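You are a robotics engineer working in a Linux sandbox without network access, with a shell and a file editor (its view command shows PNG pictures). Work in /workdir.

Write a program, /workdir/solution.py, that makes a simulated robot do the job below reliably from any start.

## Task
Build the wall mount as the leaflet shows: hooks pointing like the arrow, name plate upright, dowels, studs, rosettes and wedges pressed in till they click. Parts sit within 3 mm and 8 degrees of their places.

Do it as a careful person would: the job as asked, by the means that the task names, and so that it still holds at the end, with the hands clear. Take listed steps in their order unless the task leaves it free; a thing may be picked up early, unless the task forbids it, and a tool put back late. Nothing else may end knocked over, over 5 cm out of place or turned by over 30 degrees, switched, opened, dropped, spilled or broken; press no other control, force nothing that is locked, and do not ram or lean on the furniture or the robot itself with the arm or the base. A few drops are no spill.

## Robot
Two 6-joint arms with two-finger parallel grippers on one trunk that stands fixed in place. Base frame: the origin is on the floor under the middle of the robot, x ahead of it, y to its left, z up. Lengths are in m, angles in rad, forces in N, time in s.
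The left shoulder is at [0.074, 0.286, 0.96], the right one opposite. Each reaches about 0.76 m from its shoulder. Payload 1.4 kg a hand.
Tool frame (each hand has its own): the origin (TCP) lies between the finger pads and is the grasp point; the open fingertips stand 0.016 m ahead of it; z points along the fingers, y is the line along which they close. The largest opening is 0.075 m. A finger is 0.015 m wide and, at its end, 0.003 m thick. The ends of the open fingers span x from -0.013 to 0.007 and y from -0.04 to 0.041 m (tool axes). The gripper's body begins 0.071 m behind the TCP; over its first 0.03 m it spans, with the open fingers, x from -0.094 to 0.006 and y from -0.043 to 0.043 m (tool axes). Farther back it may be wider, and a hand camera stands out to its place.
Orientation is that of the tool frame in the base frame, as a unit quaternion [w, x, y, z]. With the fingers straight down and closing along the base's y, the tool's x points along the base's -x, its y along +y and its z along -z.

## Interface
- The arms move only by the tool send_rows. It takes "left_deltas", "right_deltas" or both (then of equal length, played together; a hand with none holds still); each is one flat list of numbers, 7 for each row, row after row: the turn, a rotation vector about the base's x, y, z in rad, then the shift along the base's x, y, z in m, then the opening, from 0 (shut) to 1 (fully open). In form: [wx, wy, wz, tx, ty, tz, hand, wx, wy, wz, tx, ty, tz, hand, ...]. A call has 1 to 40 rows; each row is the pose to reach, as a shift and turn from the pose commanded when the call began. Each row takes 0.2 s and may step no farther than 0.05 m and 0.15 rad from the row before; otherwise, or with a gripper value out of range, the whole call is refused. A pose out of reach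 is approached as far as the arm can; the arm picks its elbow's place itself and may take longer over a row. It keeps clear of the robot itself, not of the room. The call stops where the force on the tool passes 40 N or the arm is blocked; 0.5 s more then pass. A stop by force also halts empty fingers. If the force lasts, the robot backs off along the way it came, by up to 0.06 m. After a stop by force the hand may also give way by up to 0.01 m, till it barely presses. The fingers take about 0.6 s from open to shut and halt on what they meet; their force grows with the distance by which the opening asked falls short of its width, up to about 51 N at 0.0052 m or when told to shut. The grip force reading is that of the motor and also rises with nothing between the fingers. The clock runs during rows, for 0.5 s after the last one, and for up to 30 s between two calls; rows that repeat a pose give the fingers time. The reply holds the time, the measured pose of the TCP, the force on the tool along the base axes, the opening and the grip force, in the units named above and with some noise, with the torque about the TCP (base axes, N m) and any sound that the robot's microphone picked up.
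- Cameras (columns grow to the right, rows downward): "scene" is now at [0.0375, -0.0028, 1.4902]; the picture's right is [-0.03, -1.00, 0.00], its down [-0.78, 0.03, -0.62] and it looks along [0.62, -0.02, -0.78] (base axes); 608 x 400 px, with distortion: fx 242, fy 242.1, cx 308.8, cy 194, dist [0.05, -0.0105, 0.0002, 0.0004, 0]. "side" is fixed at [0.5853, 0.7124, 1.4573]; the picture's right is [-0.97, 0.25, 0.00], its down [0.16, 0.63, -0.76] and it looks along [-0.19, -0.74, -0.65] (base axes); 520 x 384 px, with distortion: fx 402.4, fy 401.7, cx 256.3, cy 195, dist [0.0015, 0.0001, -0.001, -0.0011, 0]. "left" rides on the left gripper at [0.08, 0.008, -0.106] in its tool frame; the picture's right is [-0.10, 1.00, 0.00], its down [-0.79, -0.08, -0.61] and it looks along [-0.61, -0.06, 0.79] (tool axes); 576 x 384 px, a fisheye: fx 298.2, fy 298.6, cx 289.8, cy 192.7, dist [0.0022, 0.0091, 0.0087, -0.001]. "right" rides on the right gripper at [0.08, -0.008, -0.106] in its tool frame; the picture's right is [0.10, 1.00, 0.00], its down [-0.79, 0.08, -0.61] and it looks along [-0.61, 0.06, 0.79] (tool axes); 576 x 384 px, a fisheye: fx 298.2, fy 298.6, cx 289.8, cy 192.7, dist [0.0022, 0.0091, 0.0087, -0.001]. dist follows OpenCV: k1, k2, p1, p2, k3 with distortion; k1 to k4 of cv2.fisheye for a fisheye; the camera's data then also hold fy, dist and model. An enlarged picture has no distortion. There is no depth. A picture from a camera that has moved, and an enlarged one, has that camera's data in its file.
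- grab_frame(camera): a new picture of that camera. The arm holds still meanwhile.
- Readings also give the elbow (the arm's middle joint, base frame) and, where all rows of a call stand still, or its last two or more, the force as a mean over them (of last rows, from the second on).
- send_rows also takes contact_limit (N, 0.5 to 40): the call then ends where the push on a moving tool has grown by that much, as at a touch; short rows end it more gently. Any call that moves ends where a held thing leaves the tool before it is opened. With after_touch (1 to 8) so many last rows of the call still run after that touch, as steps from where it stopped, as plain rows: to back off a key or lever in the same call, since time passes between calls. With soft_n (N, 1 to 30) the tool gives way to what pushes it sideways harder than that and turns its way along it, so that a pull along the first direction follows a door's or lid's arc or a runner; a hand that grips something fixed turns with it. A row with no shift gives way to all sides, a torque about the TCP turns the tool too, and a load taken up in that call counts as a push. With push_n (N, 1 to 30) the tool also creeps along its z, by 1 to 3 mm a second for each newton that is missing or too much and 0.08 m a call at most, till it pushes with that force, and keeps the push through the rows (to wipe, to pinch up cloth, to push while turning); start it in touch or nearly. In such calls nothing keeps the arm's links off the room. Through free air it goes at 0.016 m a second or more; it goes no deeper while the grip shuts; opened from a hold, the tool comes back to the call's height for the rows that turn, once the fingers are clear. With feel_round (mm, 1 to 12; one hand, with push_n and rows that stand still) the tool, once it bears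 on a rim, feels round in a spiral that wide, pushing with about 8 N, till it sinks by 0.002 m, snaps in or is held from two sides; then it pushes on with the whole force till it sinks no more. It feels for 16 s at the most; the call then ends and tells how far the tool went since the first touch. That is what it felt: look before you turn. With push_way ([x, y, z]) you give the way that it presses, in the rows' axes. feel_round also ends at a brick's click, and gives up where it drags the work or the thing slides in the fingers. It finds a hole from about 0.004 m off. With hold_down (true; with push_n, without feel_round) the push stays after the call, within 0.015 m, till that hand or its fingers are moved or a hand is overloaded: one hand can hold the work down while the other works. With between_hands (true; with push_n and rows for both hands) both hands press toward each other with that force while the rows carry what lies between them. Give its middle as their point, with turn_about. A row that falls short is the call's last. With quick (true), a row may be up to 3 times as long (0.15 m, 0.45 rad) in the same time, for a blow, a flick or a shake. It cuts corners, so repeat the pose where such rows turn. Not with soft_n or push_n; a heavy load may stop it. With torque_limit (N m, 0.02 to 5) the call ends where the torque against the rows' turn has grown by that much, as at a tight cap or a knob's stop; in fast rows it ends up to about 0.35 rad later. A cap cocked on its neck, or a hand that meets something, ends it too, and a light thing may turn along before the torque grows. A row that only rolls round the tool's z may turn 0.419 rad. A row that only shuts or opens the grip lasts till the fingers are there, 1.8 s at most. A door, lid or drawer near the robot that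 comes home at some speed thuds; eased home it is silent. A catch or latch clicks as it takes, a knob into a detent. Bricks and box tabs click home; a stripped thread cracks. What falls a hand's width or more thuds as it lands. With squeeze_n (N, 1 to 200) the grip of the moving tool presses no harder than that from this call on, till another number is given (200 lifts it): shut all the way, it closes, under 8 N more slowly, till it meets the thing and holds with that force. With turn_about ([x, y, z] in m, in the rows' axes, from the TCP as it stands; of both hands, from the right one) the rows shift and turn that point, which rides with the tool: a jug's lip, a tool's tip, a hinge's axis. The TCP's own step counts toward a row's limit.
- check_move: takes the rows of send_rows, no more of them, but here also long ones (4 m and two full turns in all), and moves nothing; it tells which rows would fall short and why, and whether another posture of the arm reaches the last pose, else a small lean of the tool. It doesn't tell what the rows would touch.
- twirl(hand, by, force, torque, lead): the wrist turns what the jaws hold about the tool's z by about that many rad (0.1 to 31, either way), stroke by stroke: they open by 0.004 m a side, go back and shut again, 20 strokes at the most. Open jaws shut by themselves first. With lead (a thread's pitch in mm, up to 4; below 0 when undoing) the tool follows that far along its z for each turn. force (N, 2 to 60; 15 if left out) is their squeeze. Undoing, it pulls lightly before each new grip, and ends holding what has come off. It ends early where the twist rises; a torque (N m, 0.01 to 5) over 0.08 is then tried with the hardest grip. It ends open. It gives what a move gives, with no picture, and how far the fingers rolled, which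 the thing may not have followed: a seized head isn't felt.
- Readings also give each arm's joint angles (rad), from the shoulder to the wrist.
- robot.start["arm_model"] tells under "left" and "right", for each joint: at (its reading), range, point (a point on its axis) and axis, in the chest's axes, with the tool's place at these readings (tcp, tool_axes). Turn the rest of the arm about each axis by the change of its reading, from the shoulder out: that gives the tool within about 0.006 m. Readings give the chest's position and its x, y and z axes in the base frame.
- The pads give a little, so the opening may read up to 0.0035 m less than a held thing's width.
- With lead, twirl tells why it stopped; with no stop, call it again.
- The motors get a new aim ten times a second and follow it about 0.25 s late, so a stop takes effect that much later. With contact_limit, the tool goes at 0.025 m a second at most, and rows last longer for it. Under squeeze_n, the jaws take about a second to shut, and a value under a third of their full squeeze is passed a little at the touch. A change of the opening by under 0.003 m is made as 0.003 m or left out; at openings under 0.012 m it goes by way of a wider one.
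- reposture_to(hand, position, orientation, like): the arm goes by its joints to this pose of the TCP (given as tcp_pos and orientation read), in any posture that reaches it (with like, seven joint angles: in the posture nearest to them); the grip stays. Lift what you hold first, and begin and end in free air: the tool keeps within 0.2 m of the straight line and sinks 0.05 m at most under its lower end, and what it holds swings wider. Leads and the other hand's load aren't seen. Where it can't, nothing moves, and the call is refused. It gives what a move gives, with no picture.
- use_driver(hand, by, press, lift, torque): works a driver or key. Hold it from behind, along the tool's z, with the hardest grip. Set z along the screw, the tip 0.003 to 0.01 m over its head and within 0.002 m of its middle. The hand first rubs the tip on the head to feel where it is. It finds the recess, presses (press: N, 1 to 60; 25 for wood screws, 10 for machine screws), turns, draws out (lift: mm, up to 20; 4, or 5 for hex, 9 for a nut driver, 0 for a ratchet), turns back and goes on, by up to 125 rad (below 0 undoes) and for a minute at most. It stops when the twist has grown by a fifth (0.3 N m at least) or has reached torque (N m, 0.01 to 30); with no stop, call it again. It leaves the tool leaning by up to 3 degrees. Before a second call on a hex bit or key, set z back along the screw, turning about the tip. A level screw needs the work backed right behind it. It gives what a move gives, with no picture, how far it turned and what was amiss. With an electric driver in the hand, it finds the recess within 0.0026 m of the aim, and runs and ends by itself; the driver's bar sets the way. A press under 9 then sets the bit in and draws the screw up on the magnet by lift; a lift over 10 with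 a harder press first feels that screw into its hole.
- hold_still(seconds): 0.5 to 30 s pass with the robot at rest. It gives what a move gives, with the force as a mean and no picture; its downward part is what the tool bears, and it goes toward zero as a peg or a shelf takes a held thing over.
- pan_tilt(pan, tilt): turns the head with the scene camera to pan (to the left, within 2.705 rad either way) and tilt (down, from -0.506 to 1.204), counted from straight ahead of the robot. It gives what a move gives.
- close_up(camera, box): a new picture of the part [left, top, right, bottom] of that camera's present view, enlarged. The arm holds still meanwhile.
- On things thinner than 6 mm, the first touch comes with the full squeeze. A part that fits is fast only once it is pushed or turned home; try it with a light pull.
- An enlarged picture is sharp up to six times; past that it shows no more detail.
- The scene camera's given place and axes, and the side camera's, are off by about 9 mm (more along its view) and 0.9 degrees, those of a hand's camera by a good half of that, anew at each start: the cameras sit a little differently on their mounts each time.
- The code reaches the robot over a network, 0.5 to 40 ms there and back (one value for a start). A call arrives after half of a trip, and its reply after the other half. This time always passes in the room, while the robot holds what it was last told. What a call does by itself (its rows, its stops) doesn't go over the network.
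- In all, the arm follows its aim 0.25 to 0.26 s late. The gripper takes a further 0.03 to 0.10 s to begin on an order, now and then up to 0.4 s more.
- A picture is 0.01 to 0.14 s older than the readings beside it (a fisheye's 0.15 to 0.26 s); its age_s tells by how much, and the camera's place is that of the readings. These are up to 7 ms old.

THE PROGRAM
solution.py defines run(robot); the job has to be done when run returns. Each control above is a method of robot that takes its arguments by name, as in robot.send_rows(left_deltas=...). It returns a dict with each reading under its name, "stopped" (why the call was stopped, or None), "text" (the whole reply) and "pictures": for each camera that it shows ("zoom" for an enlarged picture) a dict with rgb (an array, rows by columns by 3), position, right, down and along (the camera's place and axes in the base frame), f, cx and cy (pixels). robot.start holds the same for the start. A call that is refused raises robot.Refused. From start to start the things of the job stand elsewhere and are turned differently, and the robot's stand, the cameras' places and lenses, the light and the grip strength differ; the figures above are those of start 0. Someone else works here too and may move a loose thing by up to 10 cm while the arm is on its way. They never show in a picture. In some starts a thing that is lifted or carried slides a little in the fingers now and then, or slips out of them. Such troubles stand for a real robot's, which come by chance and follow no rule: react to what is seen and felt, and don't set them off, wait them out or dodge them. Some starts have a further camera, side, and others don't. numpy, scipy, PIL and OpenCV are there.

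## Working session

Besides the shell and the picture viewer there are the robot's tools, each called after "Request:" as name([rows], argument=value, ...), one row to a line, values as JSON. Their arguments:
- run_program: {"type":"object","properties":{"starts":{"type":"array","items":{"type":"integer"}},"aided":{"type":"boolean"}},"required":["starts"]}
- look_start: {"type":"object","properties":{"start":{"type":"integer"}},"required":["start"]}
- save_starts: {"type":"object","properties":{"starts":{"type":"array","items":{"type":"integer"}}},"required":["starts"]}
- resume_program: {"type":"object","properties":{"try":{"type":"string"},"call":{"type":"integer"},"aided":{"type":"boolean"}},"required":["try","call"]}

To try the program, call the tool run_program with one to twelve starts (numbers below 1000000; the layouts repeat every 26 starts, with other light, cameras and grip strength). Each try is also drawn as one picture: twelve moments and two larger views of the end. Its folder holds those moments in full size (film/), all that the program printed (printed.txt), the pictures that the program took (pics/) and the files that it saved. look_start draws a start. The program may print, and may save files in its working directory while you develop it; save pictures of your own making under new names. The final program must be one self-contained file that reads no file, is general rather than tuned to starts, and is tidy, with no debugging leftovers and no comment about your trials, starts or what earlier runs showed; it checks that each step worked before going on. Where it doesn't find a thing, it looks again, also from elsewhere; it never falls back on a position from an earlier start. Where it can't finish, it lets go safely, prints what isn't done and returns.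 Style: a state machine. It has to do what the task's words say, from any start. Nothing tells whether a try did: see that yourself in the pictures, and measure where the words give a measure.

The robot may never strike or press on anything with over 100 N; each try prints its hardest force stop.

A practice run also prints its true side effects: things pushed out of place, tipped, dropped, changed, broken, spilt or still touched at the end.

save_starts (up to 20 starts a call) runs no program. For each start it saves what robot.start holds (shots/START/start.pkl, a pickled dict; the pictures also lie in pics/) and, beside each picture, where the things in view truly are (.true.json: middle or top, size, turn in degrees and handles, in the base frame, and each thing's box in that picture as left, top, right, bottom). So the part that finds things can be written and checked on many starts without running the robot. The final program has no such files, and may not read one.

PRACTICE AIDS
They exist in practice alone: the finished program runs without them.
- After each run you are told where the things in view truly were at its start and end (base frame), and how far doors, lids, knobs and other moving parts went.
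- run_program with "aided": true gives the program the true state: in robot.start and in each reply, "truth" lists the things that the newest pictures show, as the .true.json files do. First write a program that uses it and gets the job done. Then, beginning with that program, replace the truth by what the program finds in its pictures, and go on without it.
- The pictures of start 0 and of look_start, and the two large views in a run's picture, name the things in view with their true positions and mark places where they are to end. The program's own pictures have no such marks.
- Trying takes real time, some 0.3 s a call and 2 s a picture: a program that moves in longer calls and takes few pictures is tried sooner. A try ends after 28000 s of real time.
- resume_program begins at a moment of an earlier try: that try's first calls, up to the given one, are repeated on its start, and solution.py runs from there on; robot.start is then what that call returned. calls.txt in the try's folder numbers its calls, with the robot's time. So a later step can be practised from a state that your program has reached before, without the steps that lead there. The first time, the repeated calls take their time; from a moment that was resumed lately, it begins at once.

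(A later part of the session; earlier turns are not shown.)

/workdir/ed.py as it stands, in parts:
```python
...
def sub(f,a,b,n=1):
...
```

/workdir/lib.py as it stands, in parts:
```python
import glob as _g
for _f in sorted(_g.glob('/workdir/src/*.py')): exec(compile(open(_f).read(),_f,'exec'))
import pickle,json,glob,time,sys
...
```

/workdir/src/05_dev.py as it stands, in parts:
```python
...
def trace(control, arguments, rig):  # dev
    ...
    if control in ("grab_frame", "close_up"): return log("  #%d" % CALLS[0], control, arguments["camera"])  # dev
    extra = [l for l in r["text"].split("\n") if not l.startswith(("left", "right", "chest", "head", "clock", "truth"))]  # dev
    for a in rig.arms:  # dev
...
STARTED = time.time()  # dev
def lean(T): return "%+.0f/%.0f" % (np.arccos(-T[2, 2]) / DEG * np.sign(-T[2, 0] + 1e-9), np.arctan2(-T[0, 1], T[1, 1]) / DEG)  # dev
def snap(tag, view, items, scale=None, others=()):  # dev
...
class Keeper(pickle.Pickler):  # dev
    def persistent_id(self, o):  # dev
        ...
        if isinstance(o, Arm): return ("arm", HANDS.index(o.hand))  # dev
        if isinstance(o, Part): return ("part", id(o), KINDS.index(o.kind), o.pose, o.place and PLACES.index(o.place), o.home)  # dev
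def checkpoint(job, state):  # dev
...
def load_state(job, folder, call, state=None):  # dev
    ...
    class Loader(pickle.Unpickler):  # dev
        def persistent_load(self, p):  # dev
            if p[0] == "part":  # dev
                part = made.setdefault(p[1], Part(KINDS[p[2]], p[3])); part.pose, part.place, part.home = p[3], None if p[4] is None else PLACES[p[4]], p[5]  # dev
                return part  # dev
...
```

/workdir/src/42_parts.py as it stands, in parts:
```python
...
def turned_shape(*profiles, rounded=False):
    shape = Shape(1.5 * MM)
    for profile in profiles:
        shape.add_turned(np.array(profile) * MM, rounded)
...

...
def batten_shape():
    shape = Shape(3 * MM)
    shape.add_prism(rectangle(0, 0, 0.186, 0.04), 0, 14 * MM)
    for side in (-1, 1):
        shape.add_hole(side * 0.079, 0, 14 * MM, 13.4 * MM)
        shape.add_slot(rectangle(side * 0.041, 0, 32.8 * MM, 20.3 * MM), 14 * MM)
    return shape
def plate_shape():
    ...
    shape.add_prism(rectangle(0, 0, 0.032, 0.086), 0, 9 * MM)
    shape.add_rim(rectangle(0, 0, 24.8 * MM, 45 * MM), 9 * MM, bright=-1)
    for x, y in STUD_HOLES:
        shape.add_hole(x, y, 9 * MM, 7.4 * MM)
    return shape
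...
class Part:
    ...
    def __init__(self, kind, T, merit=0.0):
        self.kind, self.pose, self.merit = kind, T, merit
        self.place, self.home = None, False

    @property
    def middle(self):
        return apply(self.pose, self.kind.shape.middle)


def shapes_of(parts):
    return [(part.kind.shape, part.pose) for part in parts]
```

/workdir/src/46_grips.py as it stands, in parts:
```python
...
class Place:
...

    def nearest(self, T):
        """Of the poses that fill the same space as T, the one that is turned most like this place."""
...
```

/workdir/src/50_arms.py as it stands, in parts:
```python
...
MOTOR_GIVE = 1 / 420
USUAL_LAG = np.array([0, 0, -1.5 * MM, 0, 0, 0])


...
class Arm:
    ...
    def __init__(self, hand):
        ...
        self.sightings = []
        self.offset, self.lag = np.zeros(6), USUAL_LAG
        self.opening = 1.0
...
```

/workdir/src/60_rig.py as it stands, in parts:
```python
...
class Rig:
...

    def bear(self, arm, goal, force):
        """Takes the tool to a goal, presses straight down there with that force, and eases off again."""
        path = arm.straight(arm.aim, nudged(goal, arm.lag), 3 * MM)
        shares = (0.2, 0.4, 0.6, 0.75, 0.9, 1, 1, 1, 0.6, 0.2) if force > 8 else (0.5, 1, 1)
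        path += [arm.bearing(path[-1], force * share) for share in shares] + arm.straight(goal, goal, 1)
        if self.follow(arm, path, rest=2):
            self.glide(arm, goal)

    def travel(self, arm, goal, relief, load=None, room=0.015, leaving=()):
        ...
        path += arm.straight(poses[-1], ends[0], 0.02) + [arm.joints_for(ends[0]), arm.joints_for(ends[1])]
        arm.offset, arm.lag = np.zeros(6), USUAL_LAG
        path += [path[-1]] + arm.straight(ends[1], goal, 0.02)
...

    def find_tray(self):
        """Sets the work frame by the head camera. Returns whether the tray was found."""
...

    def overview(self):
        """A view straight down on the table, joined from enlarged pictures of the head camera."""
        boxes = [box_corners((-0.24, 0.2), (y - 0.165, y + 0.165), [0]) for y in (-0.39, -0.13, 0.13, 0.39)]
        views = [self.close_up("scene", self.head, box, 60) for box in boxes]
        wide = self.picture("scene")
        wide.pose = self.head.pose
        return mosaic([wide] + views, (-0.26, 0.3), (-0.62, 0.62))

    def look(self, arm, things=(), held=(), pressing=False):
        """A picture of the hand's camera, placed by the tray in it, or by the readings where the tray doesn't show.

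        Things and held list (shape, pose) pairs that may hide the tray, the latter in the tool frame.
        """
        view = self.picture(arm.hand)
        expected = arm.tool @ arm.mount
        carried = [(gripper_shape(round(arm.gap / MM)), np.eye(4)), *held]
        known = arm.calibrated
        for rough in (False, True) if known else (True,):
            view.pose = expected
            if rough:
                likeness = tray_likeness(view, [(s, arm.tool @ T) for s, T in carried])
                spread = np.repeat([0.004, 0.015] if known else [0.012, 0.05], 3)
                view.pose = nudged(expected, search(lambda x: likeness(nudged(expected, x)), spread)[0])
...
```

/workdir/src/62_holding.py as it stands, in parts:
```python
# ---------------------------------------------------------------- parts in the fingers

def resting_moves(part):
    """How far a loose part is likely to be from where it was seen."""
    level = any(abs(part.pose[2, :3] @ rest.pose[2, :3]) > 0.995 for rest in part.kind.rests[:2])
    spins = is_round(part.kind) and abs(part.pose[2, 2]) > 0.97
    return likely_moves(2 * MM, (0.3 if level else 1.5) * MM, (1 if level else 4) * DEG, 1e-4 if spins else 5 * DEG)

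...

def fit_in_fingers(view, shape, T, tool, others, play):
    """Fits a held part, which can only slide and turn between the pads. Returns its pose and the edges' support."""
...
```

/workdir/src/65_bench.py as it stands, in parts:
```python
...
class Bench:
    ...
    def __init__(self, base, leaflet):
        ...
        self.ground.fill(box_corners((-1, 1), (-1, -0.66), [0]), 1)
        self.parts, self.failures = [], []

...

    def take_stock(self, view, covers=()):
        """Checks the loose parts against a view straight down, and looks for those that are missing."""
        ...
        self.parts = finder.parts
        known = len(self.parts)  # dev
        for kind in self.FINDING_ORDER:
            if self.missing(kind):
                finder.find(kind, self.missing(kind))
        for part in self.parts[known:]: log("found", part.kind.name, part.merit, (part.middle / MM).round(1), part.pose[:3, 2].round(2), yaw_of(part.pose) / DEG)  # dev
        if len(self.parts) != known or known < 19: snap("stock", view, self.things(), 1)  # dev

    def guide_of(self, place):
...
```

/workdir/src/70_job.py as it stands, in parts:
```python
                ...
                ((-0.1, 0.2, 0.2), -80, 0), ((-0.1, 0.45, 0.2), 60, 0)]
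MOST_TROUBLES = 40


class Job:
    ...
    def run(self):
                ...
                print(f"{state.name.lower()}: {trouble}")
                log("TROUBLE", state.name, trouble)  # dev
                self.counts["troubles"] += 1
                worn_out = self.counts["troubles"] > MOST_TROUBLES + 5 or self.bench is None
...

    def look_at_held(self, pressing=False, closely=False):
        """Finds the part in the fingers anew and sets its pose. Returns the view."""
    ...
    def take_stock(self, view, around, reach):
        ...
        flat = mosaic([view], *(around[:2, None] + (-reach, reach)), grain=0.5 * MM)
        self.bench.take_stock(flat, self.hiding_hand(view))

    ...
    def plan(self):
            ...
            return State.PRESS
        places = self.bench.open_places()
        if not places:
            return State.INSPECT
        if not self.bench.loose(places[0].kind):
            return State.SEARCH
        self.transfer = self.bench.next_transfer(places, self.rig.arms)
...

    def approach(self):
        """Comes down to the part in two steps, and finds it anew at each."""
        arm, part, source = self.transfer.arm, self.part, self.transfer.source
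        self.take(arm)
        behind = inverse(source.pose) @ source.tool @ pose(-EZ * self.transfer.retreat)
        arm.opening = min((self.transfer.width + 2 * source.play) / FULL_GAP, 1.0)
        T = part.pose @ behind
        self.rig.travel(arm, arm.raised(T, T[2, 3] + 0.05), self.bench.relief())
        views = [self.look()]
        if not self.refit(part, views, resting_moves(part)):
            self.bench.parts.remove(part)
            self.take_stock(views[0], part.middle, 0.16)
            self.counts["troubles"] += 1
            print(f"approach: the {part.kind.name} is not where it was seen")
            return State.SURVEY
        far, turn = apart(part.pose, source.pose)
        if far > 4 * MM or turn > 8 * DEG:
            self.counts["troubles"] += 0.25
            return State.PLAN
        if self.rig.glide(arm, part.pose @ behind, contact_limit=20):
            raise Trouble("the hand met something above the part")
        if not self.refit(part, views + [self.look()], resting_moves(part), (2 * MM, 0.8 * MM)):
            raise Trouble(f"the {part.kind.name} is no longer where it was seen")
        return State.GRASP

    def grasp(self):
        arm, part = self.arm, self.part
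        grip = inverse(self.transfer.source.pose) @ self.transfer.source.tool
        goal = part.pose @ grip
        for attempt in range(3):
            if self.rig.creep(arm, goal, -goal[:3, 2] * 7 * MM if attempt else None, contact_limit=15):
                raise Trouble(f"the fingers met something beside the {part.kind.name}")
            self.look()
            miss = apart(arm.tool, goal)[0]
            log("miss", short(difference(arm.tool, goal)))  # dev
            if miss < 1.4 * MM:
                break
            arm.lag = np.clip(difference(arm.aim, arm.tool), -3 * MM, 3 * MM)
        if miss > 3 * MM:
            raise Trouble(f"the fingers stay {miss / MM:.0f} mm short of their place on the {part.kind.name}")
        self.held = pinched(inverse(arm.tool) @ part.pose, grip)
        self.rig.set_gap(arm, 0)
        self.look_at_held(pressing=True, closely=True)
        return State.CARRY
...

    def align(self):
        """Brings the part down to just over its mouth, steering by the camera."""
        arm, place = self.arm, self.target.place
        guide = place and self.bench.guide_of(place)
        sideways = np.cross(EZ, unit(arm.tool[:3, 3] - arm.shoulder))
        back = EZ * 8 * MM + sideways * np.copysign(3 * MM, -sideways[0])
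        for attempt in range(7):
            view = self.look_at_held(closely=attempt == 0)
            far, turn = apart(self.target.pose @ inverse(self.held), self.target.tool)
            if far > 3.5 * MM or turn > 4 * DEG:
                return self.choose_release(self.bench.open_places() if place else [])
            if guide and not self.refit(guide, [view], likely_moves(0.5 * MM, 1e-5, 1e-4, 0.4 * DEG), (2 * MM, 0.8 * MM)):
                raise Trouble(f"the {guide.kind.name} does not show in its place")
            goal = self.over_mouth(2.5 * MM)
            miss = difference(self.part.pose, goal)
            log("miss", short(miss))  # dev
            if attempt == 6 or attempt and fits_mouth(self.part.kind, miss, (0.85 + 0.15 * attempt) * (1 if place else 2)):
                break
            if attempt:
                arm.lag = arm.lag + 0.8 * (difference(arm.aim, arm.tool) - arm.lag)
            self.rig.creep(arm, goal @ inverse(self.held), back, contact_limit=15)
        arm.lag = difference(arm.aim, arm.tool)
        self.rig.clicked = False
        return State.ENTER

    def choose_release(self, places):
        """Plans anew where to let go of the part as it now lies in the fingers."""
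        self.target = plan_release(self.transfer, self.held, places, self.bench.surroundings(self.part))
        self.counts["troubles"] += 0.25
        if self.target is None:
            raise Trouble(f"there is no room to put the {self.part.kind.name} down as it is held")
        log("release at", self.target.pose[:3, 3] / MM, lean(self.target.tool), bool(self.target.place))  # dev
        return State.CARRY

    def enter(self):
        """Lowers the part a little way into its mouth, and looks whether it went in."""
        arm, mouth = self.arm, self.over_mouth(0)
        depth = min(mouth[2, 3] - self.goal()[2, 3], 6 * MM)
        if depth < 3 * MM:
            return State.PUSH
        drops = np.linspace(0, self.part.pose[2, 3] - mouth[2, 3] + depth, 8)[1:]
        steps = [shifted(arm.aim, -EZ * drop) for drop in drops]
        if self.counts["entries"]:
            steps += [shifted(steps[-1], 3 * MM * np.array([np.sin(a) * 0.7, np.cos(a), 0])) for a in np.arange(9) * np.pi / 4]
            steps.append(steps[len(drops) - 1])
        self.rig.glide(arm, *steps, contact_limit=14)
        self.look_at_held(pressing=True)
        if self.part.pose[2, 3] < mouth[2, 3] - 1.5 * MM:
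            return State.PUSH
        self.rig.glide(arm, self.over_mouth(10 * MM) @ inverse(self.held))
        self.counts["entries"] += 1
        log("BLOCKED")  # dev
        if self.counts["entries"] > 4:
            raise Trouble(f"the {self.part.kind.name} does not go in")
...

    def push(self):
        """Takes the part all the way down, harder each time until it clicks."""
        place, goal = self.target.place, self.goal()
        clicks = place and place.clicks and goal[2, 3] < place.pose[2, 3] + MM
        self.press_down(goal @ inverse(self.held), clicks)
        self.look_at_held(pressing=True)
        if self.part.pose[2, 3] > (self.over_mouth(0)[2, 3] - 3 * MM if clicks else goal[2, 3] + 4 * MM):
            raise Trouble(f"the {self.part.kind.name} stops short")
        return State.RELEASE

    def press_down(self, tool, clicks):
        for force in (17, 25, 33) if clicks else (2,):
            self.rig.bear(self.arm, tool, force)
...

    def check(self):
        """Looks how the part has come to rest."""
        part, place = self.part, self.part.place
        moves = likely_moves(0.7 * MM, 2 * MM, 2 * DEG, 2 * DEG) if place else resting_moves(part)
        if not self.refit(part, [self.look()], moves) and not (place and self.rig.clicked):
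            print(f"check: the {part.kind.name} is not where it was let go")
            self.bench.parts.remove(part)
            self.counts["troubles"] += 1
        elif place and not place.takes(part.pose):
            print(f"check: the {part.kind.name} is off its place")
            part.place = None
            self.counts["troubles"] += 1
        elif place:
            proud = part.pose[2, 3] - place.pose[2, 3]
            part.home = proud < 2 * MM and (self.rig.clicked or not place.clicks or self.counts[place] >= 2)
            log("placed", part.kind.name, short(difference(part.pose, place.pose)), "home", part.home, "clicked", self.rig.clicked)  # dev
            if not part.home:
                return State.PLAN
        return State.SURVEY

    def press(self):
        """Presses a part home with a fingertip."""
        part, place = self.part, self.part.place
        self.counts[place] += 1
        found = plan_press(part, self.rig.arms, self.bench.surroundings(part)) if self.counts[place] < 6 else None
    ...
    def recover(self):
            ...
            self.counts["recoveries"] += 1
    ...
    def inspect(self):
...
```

```bash
cd /workdir; python3 - <<'EOF'
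import sys; sys.path.insert(0,'/workdir')
from ed import *
sub('42_parts.py',"rectangle(0, 0, 24.8 * MM, 45 * MM), 9 * MM, bright=-1","rectangle(0, 0, 24.2 * MM, 44.4 * MM), 9.4 * MM, bright=-1")
sub('42_parts.py',"9 * MM, 7.4 * MM)","9 * MM, 7.7 * MM)")
sub('42_parts.py',"rectangle(0, 0, 0.186, 0.04)","rectangle(0, 0, 0.1856, 0.04)")
sub('42_parts.py',"13.4 * MM)","13.6 * MM)")
sub('42_parts.py',"32.8 * MM, 20.3 * MM","32.6 * MM, 20.4 * MM")
sub('42_parts.py',"    shape = Shape(1.5 * MM)\n","    shape = Shape(1.2 * MM)\n")
fn('62_holding.py','fit_in_fingers','''
def fit_in_fingers(view, shape, T, tool, others):
    """Fits a held part, which may have slid and turned between the pads. Returns its pose and the edges' support."""
    x, y, z = tool[:3, :3].T
    across, none = unit(np.cross(y, apply(T, shape.middle) - view.eye)), np.zeros(3)

    def fit(start, side, depth, turn, reaches):
        moves = [(*across * side, *none), (*np.cross(y, across) * depth, *none), (*y * 0.7 * MM, *none),
                 (*none, *y * turn), (*none, *x * 2 * DEG), (*none, *z * 1 * DEG)]
        U, weights = fit_pose([view], shape, start, np.array(moves), others, reaches)
        return U, weights.sum() / (len(weights) + 3)

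    U, support = fit(T, 1.5 * MM, 0.8 * MM, 2 * DEG, FINE)
    far, turn = apart(U, T)
    if support > 0.62 and far < 1.2 * MM and turn < 3 * DEG:
        return U, support
    pad = apply(tool, EZ * 0.01)
    starts = [nudged(T, np.r_[across * side * MM, y * angle * DEG], pad)
              for side in (0, -3.5, 3.5, -7, 7) for angle in (0, -8, 8, -16, 16)]
    rough = best_first(Guess(*fit(V, 3 * MM, 3 * MM, 6 * DEG, (3 * MM, 1.5 * MM))[::-1]) for V in starts)
    V, better = max((fit(V, 3 * MM, 4 * MM, 6 * DEG, FINE[1:] + FINE[2:]) for _, V in rough[:4]), key=lambda f: f[1])
    log("  slid?", short(difference(U, T)), support, short(difference(V, T)), better)  # dev
    return (V, better) if better > support + 0.05 else (U, support)
''')
sub('62_holding.py','''in the fingers

def resting''','''in the fingers

# The reaches of a fit to a close-up, from round to round.
FINE = (2 * MM, 1 * MM, 0.5 * MM, 0.35 * MM)


def resting''')
EOF
cat > exp/s5.py <<'EOF'
from lib import *
import builtins
log=lambda *a:0
import lib; lib.log=log
rng=np.random.default_rng(0);t0=time.time();N=0
for run in ['012_start15','012_start19','012_start11']:
  for kind in ('dowel','stud','plate','batten'):
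    F=[d for d in fits(run,'held',kind) if (kind=='batten' or 'zoom' in picfiles(run)[d.shot]) and abs(d.T[2,2])>.99][:4 if kind in('dowel','stud') else 2]
    for d in F:
        opened(d);d.view.faint=.07 if kind!='batten' else .12
        T,w=fit_in_fingers(d.view,d.shape,d.T,d.tool,d.hid);T,w=fit_in_fingers(d.view,d.shape,T,d.tool,d.hid);out=[]
        for k in range(6):
            m=(1 if k<2 else 4);e=np.r_[d.tool[:3,0]*rng.normal()*.6*m*MM+d.tool[:3,2]*rng.normal()*.6*m*MM,d.tool[:3,1]*rng.normal()*DEG*m*m/2]
            U,x=fit_in_fingers(d.view,d.shape,nudged(T,e,apply(d.tool,EZ*.01)),d.tool,d.hid);N+=1;f,a=apart(U,T);out.append('%.1f/%.1f/%02d'%(f/MM,np.arccos(min(1,U[:3,2]@T[:3,2]))/DEG,x*100))
        print(run[9:],kind,d.call,'%.2f'%w,short(difference(T,d.T)),*out)
print((time.time()-t0)/N)
EOF
./py exp/s5.py
```

```text
15 dowel 57 0.78 [-0.2 -0.5 0.7 | -2.0 0.9 -0.1] 0.1/0.0/77 0.1/0.0/76 0.0/0.0/77 0.0/0.0/77 0.0/0.0/77 0.0/0.0/77
15 dowel 60 0.78 [-0.0 -0.0 0.5 | -0.0 -1.8 -0.0] 0.0/0.0/77 0.2/0.1/76 0.1/0.0/77 0.0/0.0/77 0.2/0.1/75 0.1/0.0/77
15 dowel 91 0.73 [-0.1 -0.3 0.1 | -0.6 0.1 0.1] 0.0/0.0/73 1.1/0.6/70 0.0/0.0/73 0.0/0.0/73 0.0/0.0/73 0.0/0.0/73
15 dowel 94 0.62 [0.2 -0.1 0.2 | -0.4 -0.7 0.0] 0.2/0.1/63 0.7/0.5/58 2.0/2.4/54 0.4/0.2/61 0.0/0.0/62 0.0/0.0/62
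15 stud 276 0.78 [-4.0 -2.1 2.2 | 0.3 3.5 1.0] 0.2/0.0/78 0.0/0.0/78 0.0/0.0/78 0.0/0.0/78 0.0/0.0/77 0.1/0.0/78
15 stud 279 0.83 [-4.7 1.0 2.6 | 1.9 2.4 0.5] 0.2/0.0/82 0.0/0.0/83 0.0/0.0/83 0.0/0.0/83 0.0/0.0/83 0.0/0.0/83
15 stud 308 0.88 [-4.1 -0.8 0.8 | 0.1 5.9 0.9] 0.2/0.1/86 0.0/0.0/87 0.0/0.0/87 0.0/0.0/88 0.0/0.0/88 0.0/0.0/87
15 stud 311 0.85 [-4.3 0.7 2.2 | 1.4 1.6 0.4] 0.1/0.0/84 0.0/0.0/84 0.0/0.0/84 0.0/0.0/84 0.0/0.0/84 0.0/0.0/84
15 plate 250 0.67 [0.6 0.2 -0.7 | -0.3 -0.4 -0.1] 0.0/0.0/66 0.0/0.0/67 0.3/0.3/59 0.3/0.3/59 0.0/0.0/67 0.0/0.0/66
15 plate 253 0.77 [-0.1 0.4 -0.5 | 0.2 0.1 0.1] 0.0/0.0/77 0.0/0.0/77 0.0/0.0/77 0.0/0.0/77 0.0/0.0/77 0.0/0.0/77
15 batten 191 0.71 [-0.1 0.1 0.1 | 0.5 0.0 0.0] 0.0/0.0/69 0.1/0.2/69 0.6/0.3/67 0.0/0.1/70 0.1/0.3/70 0.1/0.1/70
15 batten 193 0.77 [-0.2 0.0 0.1 | 0.1 -0.0 -0.0] 0.0/0.0/76 0.0/0.0/76 0.2/0.1/75 0.0/0.0/76 0.0/0.0/76 0.1/0.1/76
19 dowel 57 0.78 [-0.5 0.7 0.3 | 0.4 0.3 -0.0] 0.2/0.1/77 0.2/0.1/78 3.0/1.2/67 0.2/0.0/77 0.2/0.0/78 0.1/0.1/77
19 dowel 60 0.73 [-0.6 -0.2 0.5 | 0.2 -0.5 0.0] 0.1/0.1/73 0.3/0.2/71 0.0/0.0/73 0.0/0.0/73 0.0/0.0/73 0.0/0.0/73
19 dowel 89 0.76 [0.1 -0.0 -0.0 | 0.0 0.1 -0.0] 0.8/0.2/74 0.6/0.1/74 2.1/0.4/75 0.1/0.0/75 0.8/0.2/76 0.6/0.1/74
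19 dowel 92 0.64 [-0.3 0.2 0.2 | -0.3 -0.4 -0.0] 0.1/0.0/63 0.0/0.0/64 0.0/0.0/64 0.0/0.0/64 1.6/5.5/44 0.9/6.0/41
19 stud 275 0.76 [-2.9 -3.5 2.0 | -1.7 2.6 0.5] 0.1/0.0/74 0.1/0.0/75 0.0/0.0/75 0.0/0.0/76 0.0/0.0/76 0.0/0.0/75
19 stud 278 0.80 [-3.6 2.8 2.3 | 1.9 1.9 0.3] 0.1/0.0/79 0.0/0.0/79 0.0/0.0/80 0.3/0.1/78 0.8/0.3/69 0.0/0.0/80
19 stud 281 0.76 [-4.0 1.6 2.1 | 1.1 2.5 0.1] 0.1/0.0/75 0.0/0.0/76 0.0/0.0/77 0.3/0.0/74 0.0/0.0/77 0.0/0.0/77
19 stud 313 0.79 [-6.5 1.1 2.9 | -1.0 3.8 -0.7] 0.1/0.0/78 0.1/0.0/78 0.0/0.0/78 0.0/0.0/79 0.0/0.0/79 0.0/0.0/79
19 plate 249 0.62 [-0.2 -0.1 -0.6 | -0.8 0.2 -0.1] 0.0/0.1/60 0.0/0.0/61 1.2/1.3/62 1.2/1.3/62 1.2/1.3/62 1.2/1.3/62
19 plate 252 0.65 [0.2 0.1 -0.6 | 1.0 -0.5 -0.2] 0.0/0.0/64 0.0/0.0/64 0.0/0.0/64 0.0/0.0/64 0.1/0.2/63 0.1/0.0/61
19 batten 194 0.76 [-0.1 -0.0 0.0 | -0.1 -0.0 0.0] 0.0/0.0/75 0.0/0.0/76 0.0/0.0/75 0.0/0.0/75 0.0/0.0/75 4.0/1.3/50
19 batten 196 0.71 [-0.2 0.0 0.1 | 0.1 -0.0 -0.0] 0.0/0.0/71 0.0/0.0/71 0.0/0.0/71 0.1/0.1/70 0.0/0.0/71 0.0/0.0/71
11 dowel 55 0.71 [0.2 -0.1 0.2 | -0.2 -1.0 0.1] 1.2/0.7/65 1.5/0.7/65 0.0/0.0/70 0.0/0.0/70 0.0/0.0/70 0.2/0.1/68
11 dowel 58 0.71 [0.0 0.0 0.2 | 0.3 -0.9 0.1] 0.0/0.0/70 0.0/0.1/70 0.0/0.1/70 0.0/0.1/70 0.0/0.0/70 0.7/1.5/64
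11 dowel 65 0.74 [0.1 -0.0 0.4 | 0.0 -3.9 -0.0] 0.1/0.1/73 0.0/0.0/74 0.1/0.0/74 0.1/0.1/74 0.1/0.0/74 0.1/0.1/74
11 dowel 92 0.70 [0.5 -0.0 -0.1 | 0.1 -0.5 0.1] 0.0/0.0/69 0.3/0.1/73 1.9/0.7/64 0.1/0.0/67 0.8/2.6/64 0.9/2.6/64
0.19114105332465398
```

```bash
cd /workdir; for r in 15 19 11; do ./lg 012_start$r '/^== /{if(l)print l; l=""; s=$2; k=$3} /^miss/ && (s=="ALIGN"||s=="GRASP"){if(!l)l=s" "k; l=l"  "$2" "$3" "$4"]"}' | head -22; done | grep ALIGN | cut -c1-150;  for r in 15 19 11; do ./lg 012_start$r '/^== /{if(l)print l; l=""; s=$2; k=$3} /^miss/ && (s=="ALIGN"||s=="GRASP"){if(!l)l=s" "k; l=l"  "$2" "$3" "$4"]"}' | head -18; done | grep GRASP | cut -c7-150 | paste - - 
```

```text
ALIGN dowel  [-0.6 -0.5 15.6]  [-3.2 -0.8 -1.6]  [1.0 0.5 2.5]  [0.3 1.5 0.1]  [-0.0 -0.5 -1.0]
ALIGN dowel  [-2.2 5.2 14.2]  [-4.5 0.0 -2.3]  [-0.4 -0.0 -0.5]
ALIGN dowel  [0.6 -0.7 12.9]  [-0.4 -0.1 -0.3]
ALIGN dowel  [-2.2 -1.1 6.7]  [-2.1 -0.4 -2.7]  [0.1 0.1 -0.5]
ALIGN batten  [-0.9 0.8 11.6]  [-1.6 0.1 -2.4]  [-0.9 -0.4 -0.6]
ALIGN batten  [-1.7 1.1 10.9]  [-1.3 0.6 -1.6]  [0.0 -0.3 -0.6]
ALIGN plate  [-2.0 -2.8 9.1]  [-0.4 0.0 -2.1]
ALIGN stud  [0.7 3.7 12.4]  [-2.7 0.3 -3.5]  [0.6 -0.7 1.9]
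ALIGN stud  [1.2 1.0 13.4]  [-2.0 -2.7 -0.4]  [-0.6 -0.7 0.3]
ALIGN stud  [-0.8 1.6 9.9]  [-1.0 -0.5 -3.4]  [-0.5 -0.5 -0.0]
ALIGN stud  [0.4 -1.2 4.9]  [0.3 -0.3 1.7]
ALIGN dowel  [-0.7 -1.3 13.1]  [-0.1 -2.0 -2.1]  [-1.2 -0.8 0.9]  [-0.1 1.1 1.0]  [0.4 -0.1 -0.7]
ALIGN dowel  [1.1 1.3 15.8]  [-1.3 -1.7 -2.5]  [-1.4 -0.7 -1.9]  [0.7 -0.7 2.2]
ALIGN dowel  [1.3 -0.6 12.2]  [-0.1 -0.9 0.1]
ALIGN dowel  [1.3 -0.8 12.5]  [2.4 -0.8 -2.4]  [-0.1 -1.4 -1.3]  [-0.3 0.4 0.7]
ALIGN dowel  [-1.4 -1.2 10.2]  [-0.3 -0.1 -1.1]
ALIGN batten  [-1.0 -0.2 10.6]  [-1.2 -0.4 -1.9]  [-0.3 -0.4 0.8]
ALIGN batten  [-1.4 2.2 12.0]  [-0.5 1.5 -2.4]  [-0.5 -0.1 0.1]
ALIGN plate  [-1.4 2.7 10.0]  [-0.6 -0.6 -1.2]
ALIGN stud  [-1.4 2.0 8.1]  [-3.3 -2.1 -4.2]  [-0.2 -0.4 -0.8]
ALIGN stud  [-1.1 1.2 12.0]  [-0.4 0.4 -0.7]
ALIGN stud  [-0.0 0.6 5.0]  [-0.9 -1.8 -0.4]  [-0.3 0.0 -0.0]
ALIGN stud  [-0.4 0.8 4.6]  [0.7 -0.1 0.7]
ALIGN stud  [0.4 1.4 3.9]  [-0.1 -0.2 -0.5]
ALIGN dowel  [0.2 -1.1 12.6]  [-0.4 -0.2 -1.6]
ALIGN dowel  [3.4 -0.7 2.4]  [-0.1 1.8 1.3]  [-0.4 -0.2 -1.3]
ALIGN dowel  [0.6 -2.0 10.7]  [0.5 -0.5 -0.9]
ALIGN dowel  [3.5 -10.1 9.3]  [6.5 -9.3 0.6]  [6.7 -8.7 0.7]
ALIGN dowel  [-6.6 -9.6 9.2]  [-5.0 -10.5 -0.5]  [-5.0 -10.7 -1.4]  [-4.4 -10.7 -1.5]  [-3.6 -10.6 -1.5]  [0.1 -10.5 -1.7]  [2.4 -10.3 -1.9]
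ALIGN dowel  [-2.4 11.4 2.1]  [5.9 46.5 6.0]  [-0.8 11.4 0.8]  [0.1 11.2 1.5]  [0.2 10.9 2.8]  [0.8 10.6 2.5]  [0.8 10.1 3.3]
ALIGN dowel  [-1.8 -12.7 2.1]  [-3.3 -28.0 -1.7]  [0.6 -14.6 -1.9]  [2.4 -12.4 -1.9]  [1.1 -11.4 -1.4]  [1.2 -10.7 -1.2]  [0.9 -10.1 -1.0]
ALIGN dowel  [-5.2 -9.9 1.6]  [-7.7 38.3 -0.7]  [-1.4 12.4 1.9]  [-1.0 10.7 2.0]  [-1.3 10.4 2.0]  [-0.9 10.1 2.0]  [-0.8 9.8 2.2]
ALIGN dowel  [-2.2 -5.5 19.0]  [5.7 -4.7 18.1]
ALIGN dowel  [2.7 -9.4 12.2]
ALIGN dowel  [6.2 -9.4 8.7]  [9.4 0.5 2.8]  [7.4 0.5 2.8]  [7.2 0.9 3.0]  [6.9 0.7 3.3]  [6.6 0.4 3.7]
ALIGN dowel  [2.9 5.6 11.2]  [5.8 3.9 4.7]
ALIGN dowel  [5.4 -0.1 11.5]  [1.6 0.5 -3.0]  [-0.5 0.4 -1.1]
ALIGN dowel  [-3.5 -8.8 12.0]  [-2.2 -10.3 2.9]  [-1.5 -10.3 2.5]  [-1.0 -10.1 1.5]  [-1.3 -9.8 2.0]  [-1.1 -9.7 2.1]  [-0.8 -9.5 2.5]
ALIGN dowel  [7.2 6.8 20.8]  [7.2 10.6 -1.6]
ALIGN dowel  [-2.6 -4.4 19.0]  [-0.9 -10.3 1.1]  [-5.8 -9.4 1.4]  [-5.5 -9.4 1.2]  [-4.9 -9.2 1.4]  [-3.4 -9.3 1.4]  [1.1 -9.8 -0.5]
ALIGN dowel  [-1.7 -9.7 4.1]  [0.1 -9.0 1.9]  [1.5 -8.7 2.2]  [4.8 -7.1 2.4]
dowel  [0.7 -1.3 -2.0]  [-0.8 1.1 -0.8]  [0.7 -0.1 1.1]	dowel  [1.8 1.4 -2.0]  [0.6 0.5 -0.1]
dowel  [0.0 -1.0 -1.4]  [0.2 0.2 -0.6]	dowel  [0.0 2.3 -0.3]  [0.1 0.8 0.9]
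batten  [0.4 -2.0 1.1]  [-0.5 -1.5 -0.8]  [0.1 -0.1 -0.2]	batten  [0.5 -0.8 -1.1]  [-0.0 -0.2 -1.8]  [0.5 0.2 1.8]
plate  [1.7 0.1 0.4]  [1.2 -0.5 -0.0]	stud  [-1.7 1.3 -0.5]  [0.8 -0.0 -0.4]
stud  [0.1 -0.2 -1.3]	dowel  [-1.6 1.0 -0.4]  [-0.0 0.6 -0.1]
dowel  [-0.3 -0.3 -0.5]	dowel  [-1.0 -0.8 -0.6]  [0.2 -0.5 0.3]
dowel  [1.9 -0.3 0.3]  [-0.9 -0.3 -1.0]  [-0.4 -0.3 1.1]	batten  [1.9 0.7 0.1]  [0.0 2.0 -0.8]  [-0.3 0.9 0.2]
batten  [-0.8 1.0 -1.2]  [0.2 0.8 -0.1]	plate  [-0.8 -0.8 0.2]
stud  [-1.6 0.8 -0.4]  [0.1 -0.2 0.9]	stud  [-0.1 -1.7 -0.7]  [-0.8 1.3 -0.9]  [0.1 0.8 0.1]
dowel  [1.5 2.1 -0.6]  [-0.9 -0.5 -0.0]	dowel  [-1.1 1.2 -1.7]  [-0.7 -0.2 0.3]
dowel  [0.2 1.1 -1.8]  [0.0 0.1 0.9]	dowel  [-0.3 0.7 -0.2]
dowel  [-2.1 0.3 -1.5]  [-0.5 -1.2 0.5]  [-0.6 0.2 -0.0]	
```

```bash
cd /workdir
python3 - <<'EOF'
import sys; sys.path.insert(0,'/workdir')
from ed import *
sub('50_arms.py',"USUAL_LAG = np.array([0, 0, -1.5 * MM, 0, 0, 0])\n","")
sub('50_arms.py',"self.offset, self.lag = np.zeros(6), USUAL_LAG","self.offset = self.lag = np.zeros(6)")
sub('60_rig.py',"arm.offset, arm.lag = np.zeros(6), USUAL_LAG","arm.offset = arm.lag = np.zeros(6)")
fn('60_rig.py','bear','''
    def bear(self, arm, goal, force):
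        """Takes the tool to a goal, presses straight down there with that force, and eases off again."""
        path = arm.straight(arm.aim, nudged(goal, arm.lag), 2 * MM)
        shares = (0.2, 0.4, 0.6, 0.75, 0.9, 1, 1, 1, 0.6, 0.2) if force > 8 else (0.5, 1, 1)
        path += [arm.bearing(path[-1], force * share) for share in shares] + path[-1:]
        self.follow(arm, path, rest=2, contact_limit=min(force + 14, 36))
''')
fn('60_rig.py','overview','''
    def overview(self):
        """A view straight down on the table, joined from enlarged pictures of the head camera."""
        boxes = [box_corners((-0.24, 0.2), (y - 0.165, y + 0.165), [0]) for y in (-0.39, -0.13, 0.13, 0.39)]
        views = [self.close_up("scene", self.head, box, 60) for box in boxes]
        wide = self.picture("scene")
        self.follow_tray(views)
        for view in [wide] + views:
            view.pose = self.head.pose
        return mosaic([wide] + views, (-0.26, 0.3), (-0.62, 0.62))

    def follow_tray(self, views):
        """Lets the work frame go along with the tray, if these views of the head camera show that it has slid."""
        T, weights = fit_pose(views, TRAY, np.eye(4), likely_moves(5 * MM, 1e-6, 1e-6, 1 * DEG), (), (8 * MM, 4 * MM, 2 * MM))
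        far, turn = apart(T, np.eye(4))
        log("tray at", short(difference(T, np.eye(4))), weights.mean())  # dev
        if far + 0.3 * turn > 1.5 * MM and weights.mean() > 0.4:
            self.head.pose = inverse(T) @ self.head.pose
            for arm in self.arms:
                arm.base = inverse(T) @ arm.base
                arm.sightings = [(q, inverse(T) @ tool) for q, tool in arm.sightings]
''')
sub('60_rig.py','''    def find_tray(self):''','''    def look_closely(self, arm, wide, part):
        """A close-up of a part from where the hand's camera took this wide picture; that one itself for a long part."""
        shape = part.kind.shape
        if shape.size > 0.1:
            return wide
        view = self.close_up(arm.hand, wide, apply(part.pose, shape.middle + (shape.corners - shape.middle) * 1.5), 64)
        view.faint = 0.07
        return view

    def find_tray(self):''')
sub('46_grips.py','''    def nearest(self, T):''','''    @property
    def last_rim(self):
        """The part's height below which it has passed the mouths of all its holes."""
        return BOARD if self.kind is STUD else self.pose[2, 3] + self.travel

    def nearest(self, T):''')

fn('70_job.py','refit','''
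    def refit(self, part, wide, moves, earlier=()):
        """Fits a part that stands by itself to a view of the hand's camera. Returns the pose and its support."""
        shape, others = part.kind.shape, self.hiding(wide, part)
        close = self.rig.look_closely(self.arm, wide, part)
        T, _ = fit_pose([close], shape, part.pose, moves, others, (5 * MM, 2 * MM))
        T, _ = fit_pose([*earlier, close], shape, T, moves, others, FINE[1:3])
        T, weights = fit_pose([close], shape, T, moves * 0.1, others, FINE[2:3])
        log("refit", part.kind.name, short(difference(T, part.pose)), len(weights), weights.mean(), "at", (T[:3, 3] / MM).round(1))  # dev
        snap("refit", close, [(shape, T)], others=others)  # dev
        return T, weights.sum() / (len(weights) + 3)
''')
fn('70_job.py','look_at_held','''
    def look_at_held(self, pressing=False):
        """Finds the part in the fingers anew and sets its pose. Returns the wide view."""
        if not self.holding():
            raise Trouble(f"the fingers are {self.arm.gap / MM:.1f} mm apart, which is not the part's width")
        view, part = self.look(pressing), self.part
        tool = self.tool_in(view)
        part.pose = tool @ self.held
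        close, others = self.rig.look_closely(self.arm, view, part), self.hiding(view, part)
        T, support = fit_in_fingers(close, part.kind.shape, part.pose, tool, others)
        log("held", short(difference(inverse(tool) @ T, self.held)), support, "at", (T[:3, 3] / MM).round(1), "axis", (T[:2, 2] / DEG).round(1))  # dev
        snap("held", close, [(part.kind.shape, T)], others=others)  # dev
        if support > 0.35:
            part.pose, self.held = T, inverse(tool) @ T
        elif not pressing:
            raise Trouble(f"the {part.kind.name} does not show in the fingers as it should")
        return view

    def holding(self):
        """Whether the fingers stand as far apart as the part is wide."""
        return abs(self.arm.gap + 1.5 * MM - self.transfer.width) < 3 * MM
''')
fn('70_job.py','approach','''
    def approach(self):
        """Comes down to the part in two steps, and finds it anew at each."""
        arm, part, source = self.transfer.arm, self.part, self.transfer.source
        self.take(arm)
        behind = inverse(source.pose) @ source.tool @ pose(-EZ * self.transfer.retreat)
        arm.opening = min((self.transfer.width + 2 * source.play) / FULL_GAP, 1.0)
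        T = part.pose @ behind
        self.rig.travel(arm, arm.raised(T, T[2, 3] + 0.05), self.bench.relief())
        view = self.look()
        T, support = self.refit(part, view, resting_moves(part))
        if support < (0.33 if part.seen_closely else 0.5):
            return self.look_around(view)
        part.pose = T
        place = self.bench.place_taken_by(part)
        if place:
            part.place, self.rig.clicked = place, False
            return State.CHECK
        far, turn = apart(part.pose, source.pose)
        if far > 4 * MM or turn > 8 * DEG:
            self.counts["troubles"] += 0.25
            return State.PLAN
        if self.rig.glide(arm, part.pose @ behind, contact_limit=20):
            raise Trouble("the hand met something above the part")
        T, support = self.refit(part, self.look(), resting_moves(part), [view])
        if support < 0.3 or apart(T, part.pose)[0] > 4 * MM:
            raise Trouble(f"the {part.kind.name} is no longer where it was seen")
        part.pose = T
        return State.GRASP

    def look_around(self, view):
        """Looks for the part in the rest of this view, since it is not where it was taken to be."""
        part, bench = self.part, self.bench
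        print(f"The {part.kind.name} is not where it was taken to be.")
        self.counts["troubles"] += 1
        bench.parts.remove(part)
        bench.doubts.append(part)
        missing = bench.missing(part.kind)
        self.take_stock(view, part.middle, 0.16)
        return State.PLAN if bench.missing(part.kind) < missing else State.SURVEY
''')
sub('70_job.py',"self.look_at_held(pressing=True, closely=True)","self.look_at_held(pressing=True)")
sub('70_job.py',"self.bench.take_stock(flat, self.hiding_hand(view))","self.bench.take_stock(flat, [(gripper_shape(round(self.arm.gap / MM)), self.tool_in(view))])")
fn('70_job.py','hiding_hand','')
fn('70_job.py','align','''
    def align(self):
        """Brings the part down to just over its mouth, steering by the camera."""
        arm, place = self.arm, self.target.place
        sideways = np.cross(EZ, unit(arm.tool[:3, 3] - arm.shoulder))
        back = EZ * 8 * MM + sideways * np.copysign(3 * MM, -sideways[0])
        for attempt in range(7):
            view = self.look_at_held()
            far, turn = apart(self.target.pose @ inverse(self.held), self.target.tool)
            if far > 3.5 * MM or turn > 4 * DEG:
                return self.choose_release(self.bench.open_places() if place else [])
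            if place and place.guide and attempt < 2:
                self.check_guide(self.bench.guide_of(place), view)
            goal = self.over_mouth(3 * MM)
            miss = difference(self.part.pose, goal)
            log("miss", short(miss))  # dev
            if attempt == 6 or attempt and fits_mouth(self.part.kind, miss, (0.85 + 0.15 * attempt) * (1 if place else 2)):
                break
            if attempt:
                arm.lag = np.clip(arm.lag + 0.8 * (difference(arm.aim, arm.tool) - arm.lag), -MOST_LAG, MOST_LAG)
            if self.rig.creep(arm, goal @ inverse(self.held), back, contact_limit=12):
                raise Trouble(f"the hand or the {self.part.kind.name} met something on the way down")
        arm.lag = difference(arm.aim, arm.tool)
        self.rig.clicked = False
        return State.ENTER

    def check_guide(self, guide, view):
        """Finds anew the part through which the held one is to go."""
        T, weights = fit_pose([view], guide.kind.shape, guide.pose, likely_moves(1 * MM, 1e-5, 1e-4, 1 * DEG),
                              self.hiding(view, guide), (4 * MM, 2 * MM, 0.8 * MM))
        log("guide", guide.kind.name, short(difference(T, guide.place.pose)), len(weights), weights.mean())  # dev
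        if len(weights) > 30 and weights.mean() < 0.25:
            raise Trouble(f"the {guide.kind.name} does not show in its place")
        guide.pose = T
''')
fn('70_job.py','enter','''
    def enter(self):
        """Lowers the part gently as far as it goes without a push, and looks whether it went in."""
        arm, part, place = self.arm, self.part, self.target.place
        rim = place.last_rim if place else self.over_mouth(0)[2, 3]
        low = max(self.goal()[2, 3], place.pose[2, 3] + 4 * MM if place and place.clicks else -1)
        if rim - low < 3 * MM:
            return State.PUSH
        self.rig.glide(arm, shifted(arm.aim, EZ * (low - MM - part.pose[2, 3])), stride=1.5 * MM, contact_limit=12)
        self.look_at_held(pressing=True)
        if part.pose[2, 3] < rim - 2.2 * MM:
            return State.PUSH
        log("BLOCKED")  # dev
        self.rig.glide(arm, shifted(arm.tool, EZ * (self.over_mouth(10 * MM) - part.pose)[2, 3]), stride=3 * MM)
        self.counts["entries"] += 1
        if self.counts["entries"] > 4:
            raise Trouble(f"the {part.kind.name} does not go in")
        return State.ALIGN
''')
fn('70_job.py','push','''
    def push(self):
        """Takes the part all the way down, harder each time until it clicks."""
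        place, goal = self.target.place, self.goal()
        clicks = place and place.clicks and goal[2, 3] < place.pose[2, 3] + MM
        self.press_down(goal @ inverse(self.held), clicks)
        self.look_at_held(pressing=True)
        if not (clicks or self.rig.clicked) and self.part.pose[2, 3] > goal[2, 3] + 3 * MM:
            raise Trouble(f"the {self.part.kind.name} stops short")
        return State.RELEASE
''')
sub('70_job.py',"for force in (17, 25, 33) if clicks else (2,):","for force in (17, 24, 30) if clicks else (2,):")
fn('70_job.py','check','''
    def check(self):
        """Looks how the part has come to rest."""
        part, place = self.part, self.part.place
        view = self.look()
        T, support = self.refit(part, view, likely_moves(1 * MM, 2 * MM, 2 * DEG, 2 * DEG) if place else resting_moves(part))
        if place and place.clicks and self.rig.clicked:
            log("placed", part.kind.name, short(difference(T, place.pose)), "clicked")  # dev
            part.pose, part.home = place.pose, True
            return State.SURVEY
        if support < 0.38:
            return self.look_around(view)
        part.pose, part.seen_closely = T, True
        if place and not place.takes(T):
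            print(f"The {part.kind.name} is off its place.")
            part.place = None
            self.counts["troubles"] += 1
        elif place:
            part.home = T[2, 3] < place.pose[2, 3] + 1.5 * MM and (not place.clicks or self.counts[place] >= 2)
            log("placed", part.kind.name, short(difference(T, place.pose)), "home", part.home)  # dev
            if not part.home:
                return State.PLAN
        return State.SURVEY
''')
sub('70_job.py',"if abs(arm.gap + 1.5 * MM - self.transfer.width) < 3 * MM and self.counts","if self.holding() and self.counts")
sub('70_job.py',"MOST_TROUBLES = 40\n","MOST_TROUBLES = 40\nMOST_LAG = np.repeat([6 * MM, 1.5 * DEG], 3)\n")
sub('70_job.py','''        places = self.bench.open_places()
        if not places:
            return State.INSPECT
''','''        places = self.bench.open_places()
        if places and give_up(self, places[0].kind): return State.PLAN  # dev
        if not places:
            return State.INSPECT
''')
sub('70_job.py','''                    self.refit(part, [view], likely_moves(0.7 * MM, 2 * MM, 2 * DEG, 2 * DEG))  # dev
                    log("   final", part.kind.name, short(difference(part.pose, part.place.pose)))  # dev''','''                    if part.place and part.middle[1] * arm.side > -0.01: log("   final", part.kind.name, short(difference(self.refit(part, view, likely_moves(0.7 * MM, 2 * MM, 2 * DEG, 2 * DEG))[0], part.place.pose)))  # dev''')
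sub('70_job.py','''        print("Not done: "''','''        tell("Not done: "''') if 0 else 0
sub('42_parts.py','''        self.place, self.home = None, False
''','''        self.place, self.home, self.seen_closely = None, False, False
''')
sub('65_bench.py',"self.parts, self.failures = [], []","self.parts, self.failures, self.doubts = [], [], []")
sub('65_bench.py','''    def take_stock(self, view, covers=()):''','''    def place_taken_by(self, part):
        """The empty place in which a loose part stands already, or None."""
        return next((place for place in self.open_places() if place.kind is part.kind and place.takes(part.pose)), None)

    def take_stock(self, view, covers=()):''')
sub('65_bench.py','''        known = len(self.parts)  # dev
''','''        known = len(self.parts)
''')
sub('65_bench.py','''        for part in self.parts[known:]: log(''','''        for part in self.parts[known:]:
            part.seen_closely = bool(covers)
        for part in self.parts[known:]: log(''')
sub('05_dev.py','''def lean(T)''','''SAID = []  # dev
def print(*a):  # dev
    log("SAY", *a); SAID.append(a)  # dev
    if "runs" not in os.getcwd() or str(a[0]).startswith(("Done", "Not done")): __import__("builtins").print(*a, "said", len(SAID) - 1, "calls", CALLS[0], "%.0f s" % (time.time() - STARTED))  # dev
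BEFORE = {}  # dev
def give_up(job, kind):  # dev
    limit = float(open("/workdir/limit.txt").read()) if os.path.exists("/workdir/limit.txt") else 99  # dev
    if job.counts["troubles"] - BEFORE.setdefault(kind, job.counts["troubles"]) < limit: return False  # dev
    log("GIVE UP", kind.name); STAGES[:] = [s for s in STAGES if s[0].kind is not kind and s[0].guide is not kind]; return True  # dev
def lean(T)''')
sub('05_dev.py','o.place and PLACES.index(o.place), o.home)','o.place and PLACES.index(o.place), o.home, o.seen_closely)')
sub('05_dev.py','part.pose, part.place, part.home = p[3], None if p[4] is None else PLACES[p[4]], p[5]','part.pose, part.place, part.home, part.seen_closely = p[3], None if p[4] is None else PLACES[p[4]], p[5], p[6]')
sub('70_job.py','''                log("TROUBLE", state.name, trouble)  # dev
''','')
EOF
grep -n "trace\|stops so far" src/05_dev.py | head -3; echo 3 > limit.txt; sed -i 's/"chest", "head", "clock", "truth"))\]/"chest", "head", "clock", "truth", "stops so far"))]/' src/05_dev.py; python3 build.py && python3 -c "import solution" && free -m
```

```text
9:def trace(control, arguments, rig):  # dev
               total        used        free      shared  buff/cache   available
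Mem:            3984         381        3494          13         336        3603
Swap:              0           0           0
```

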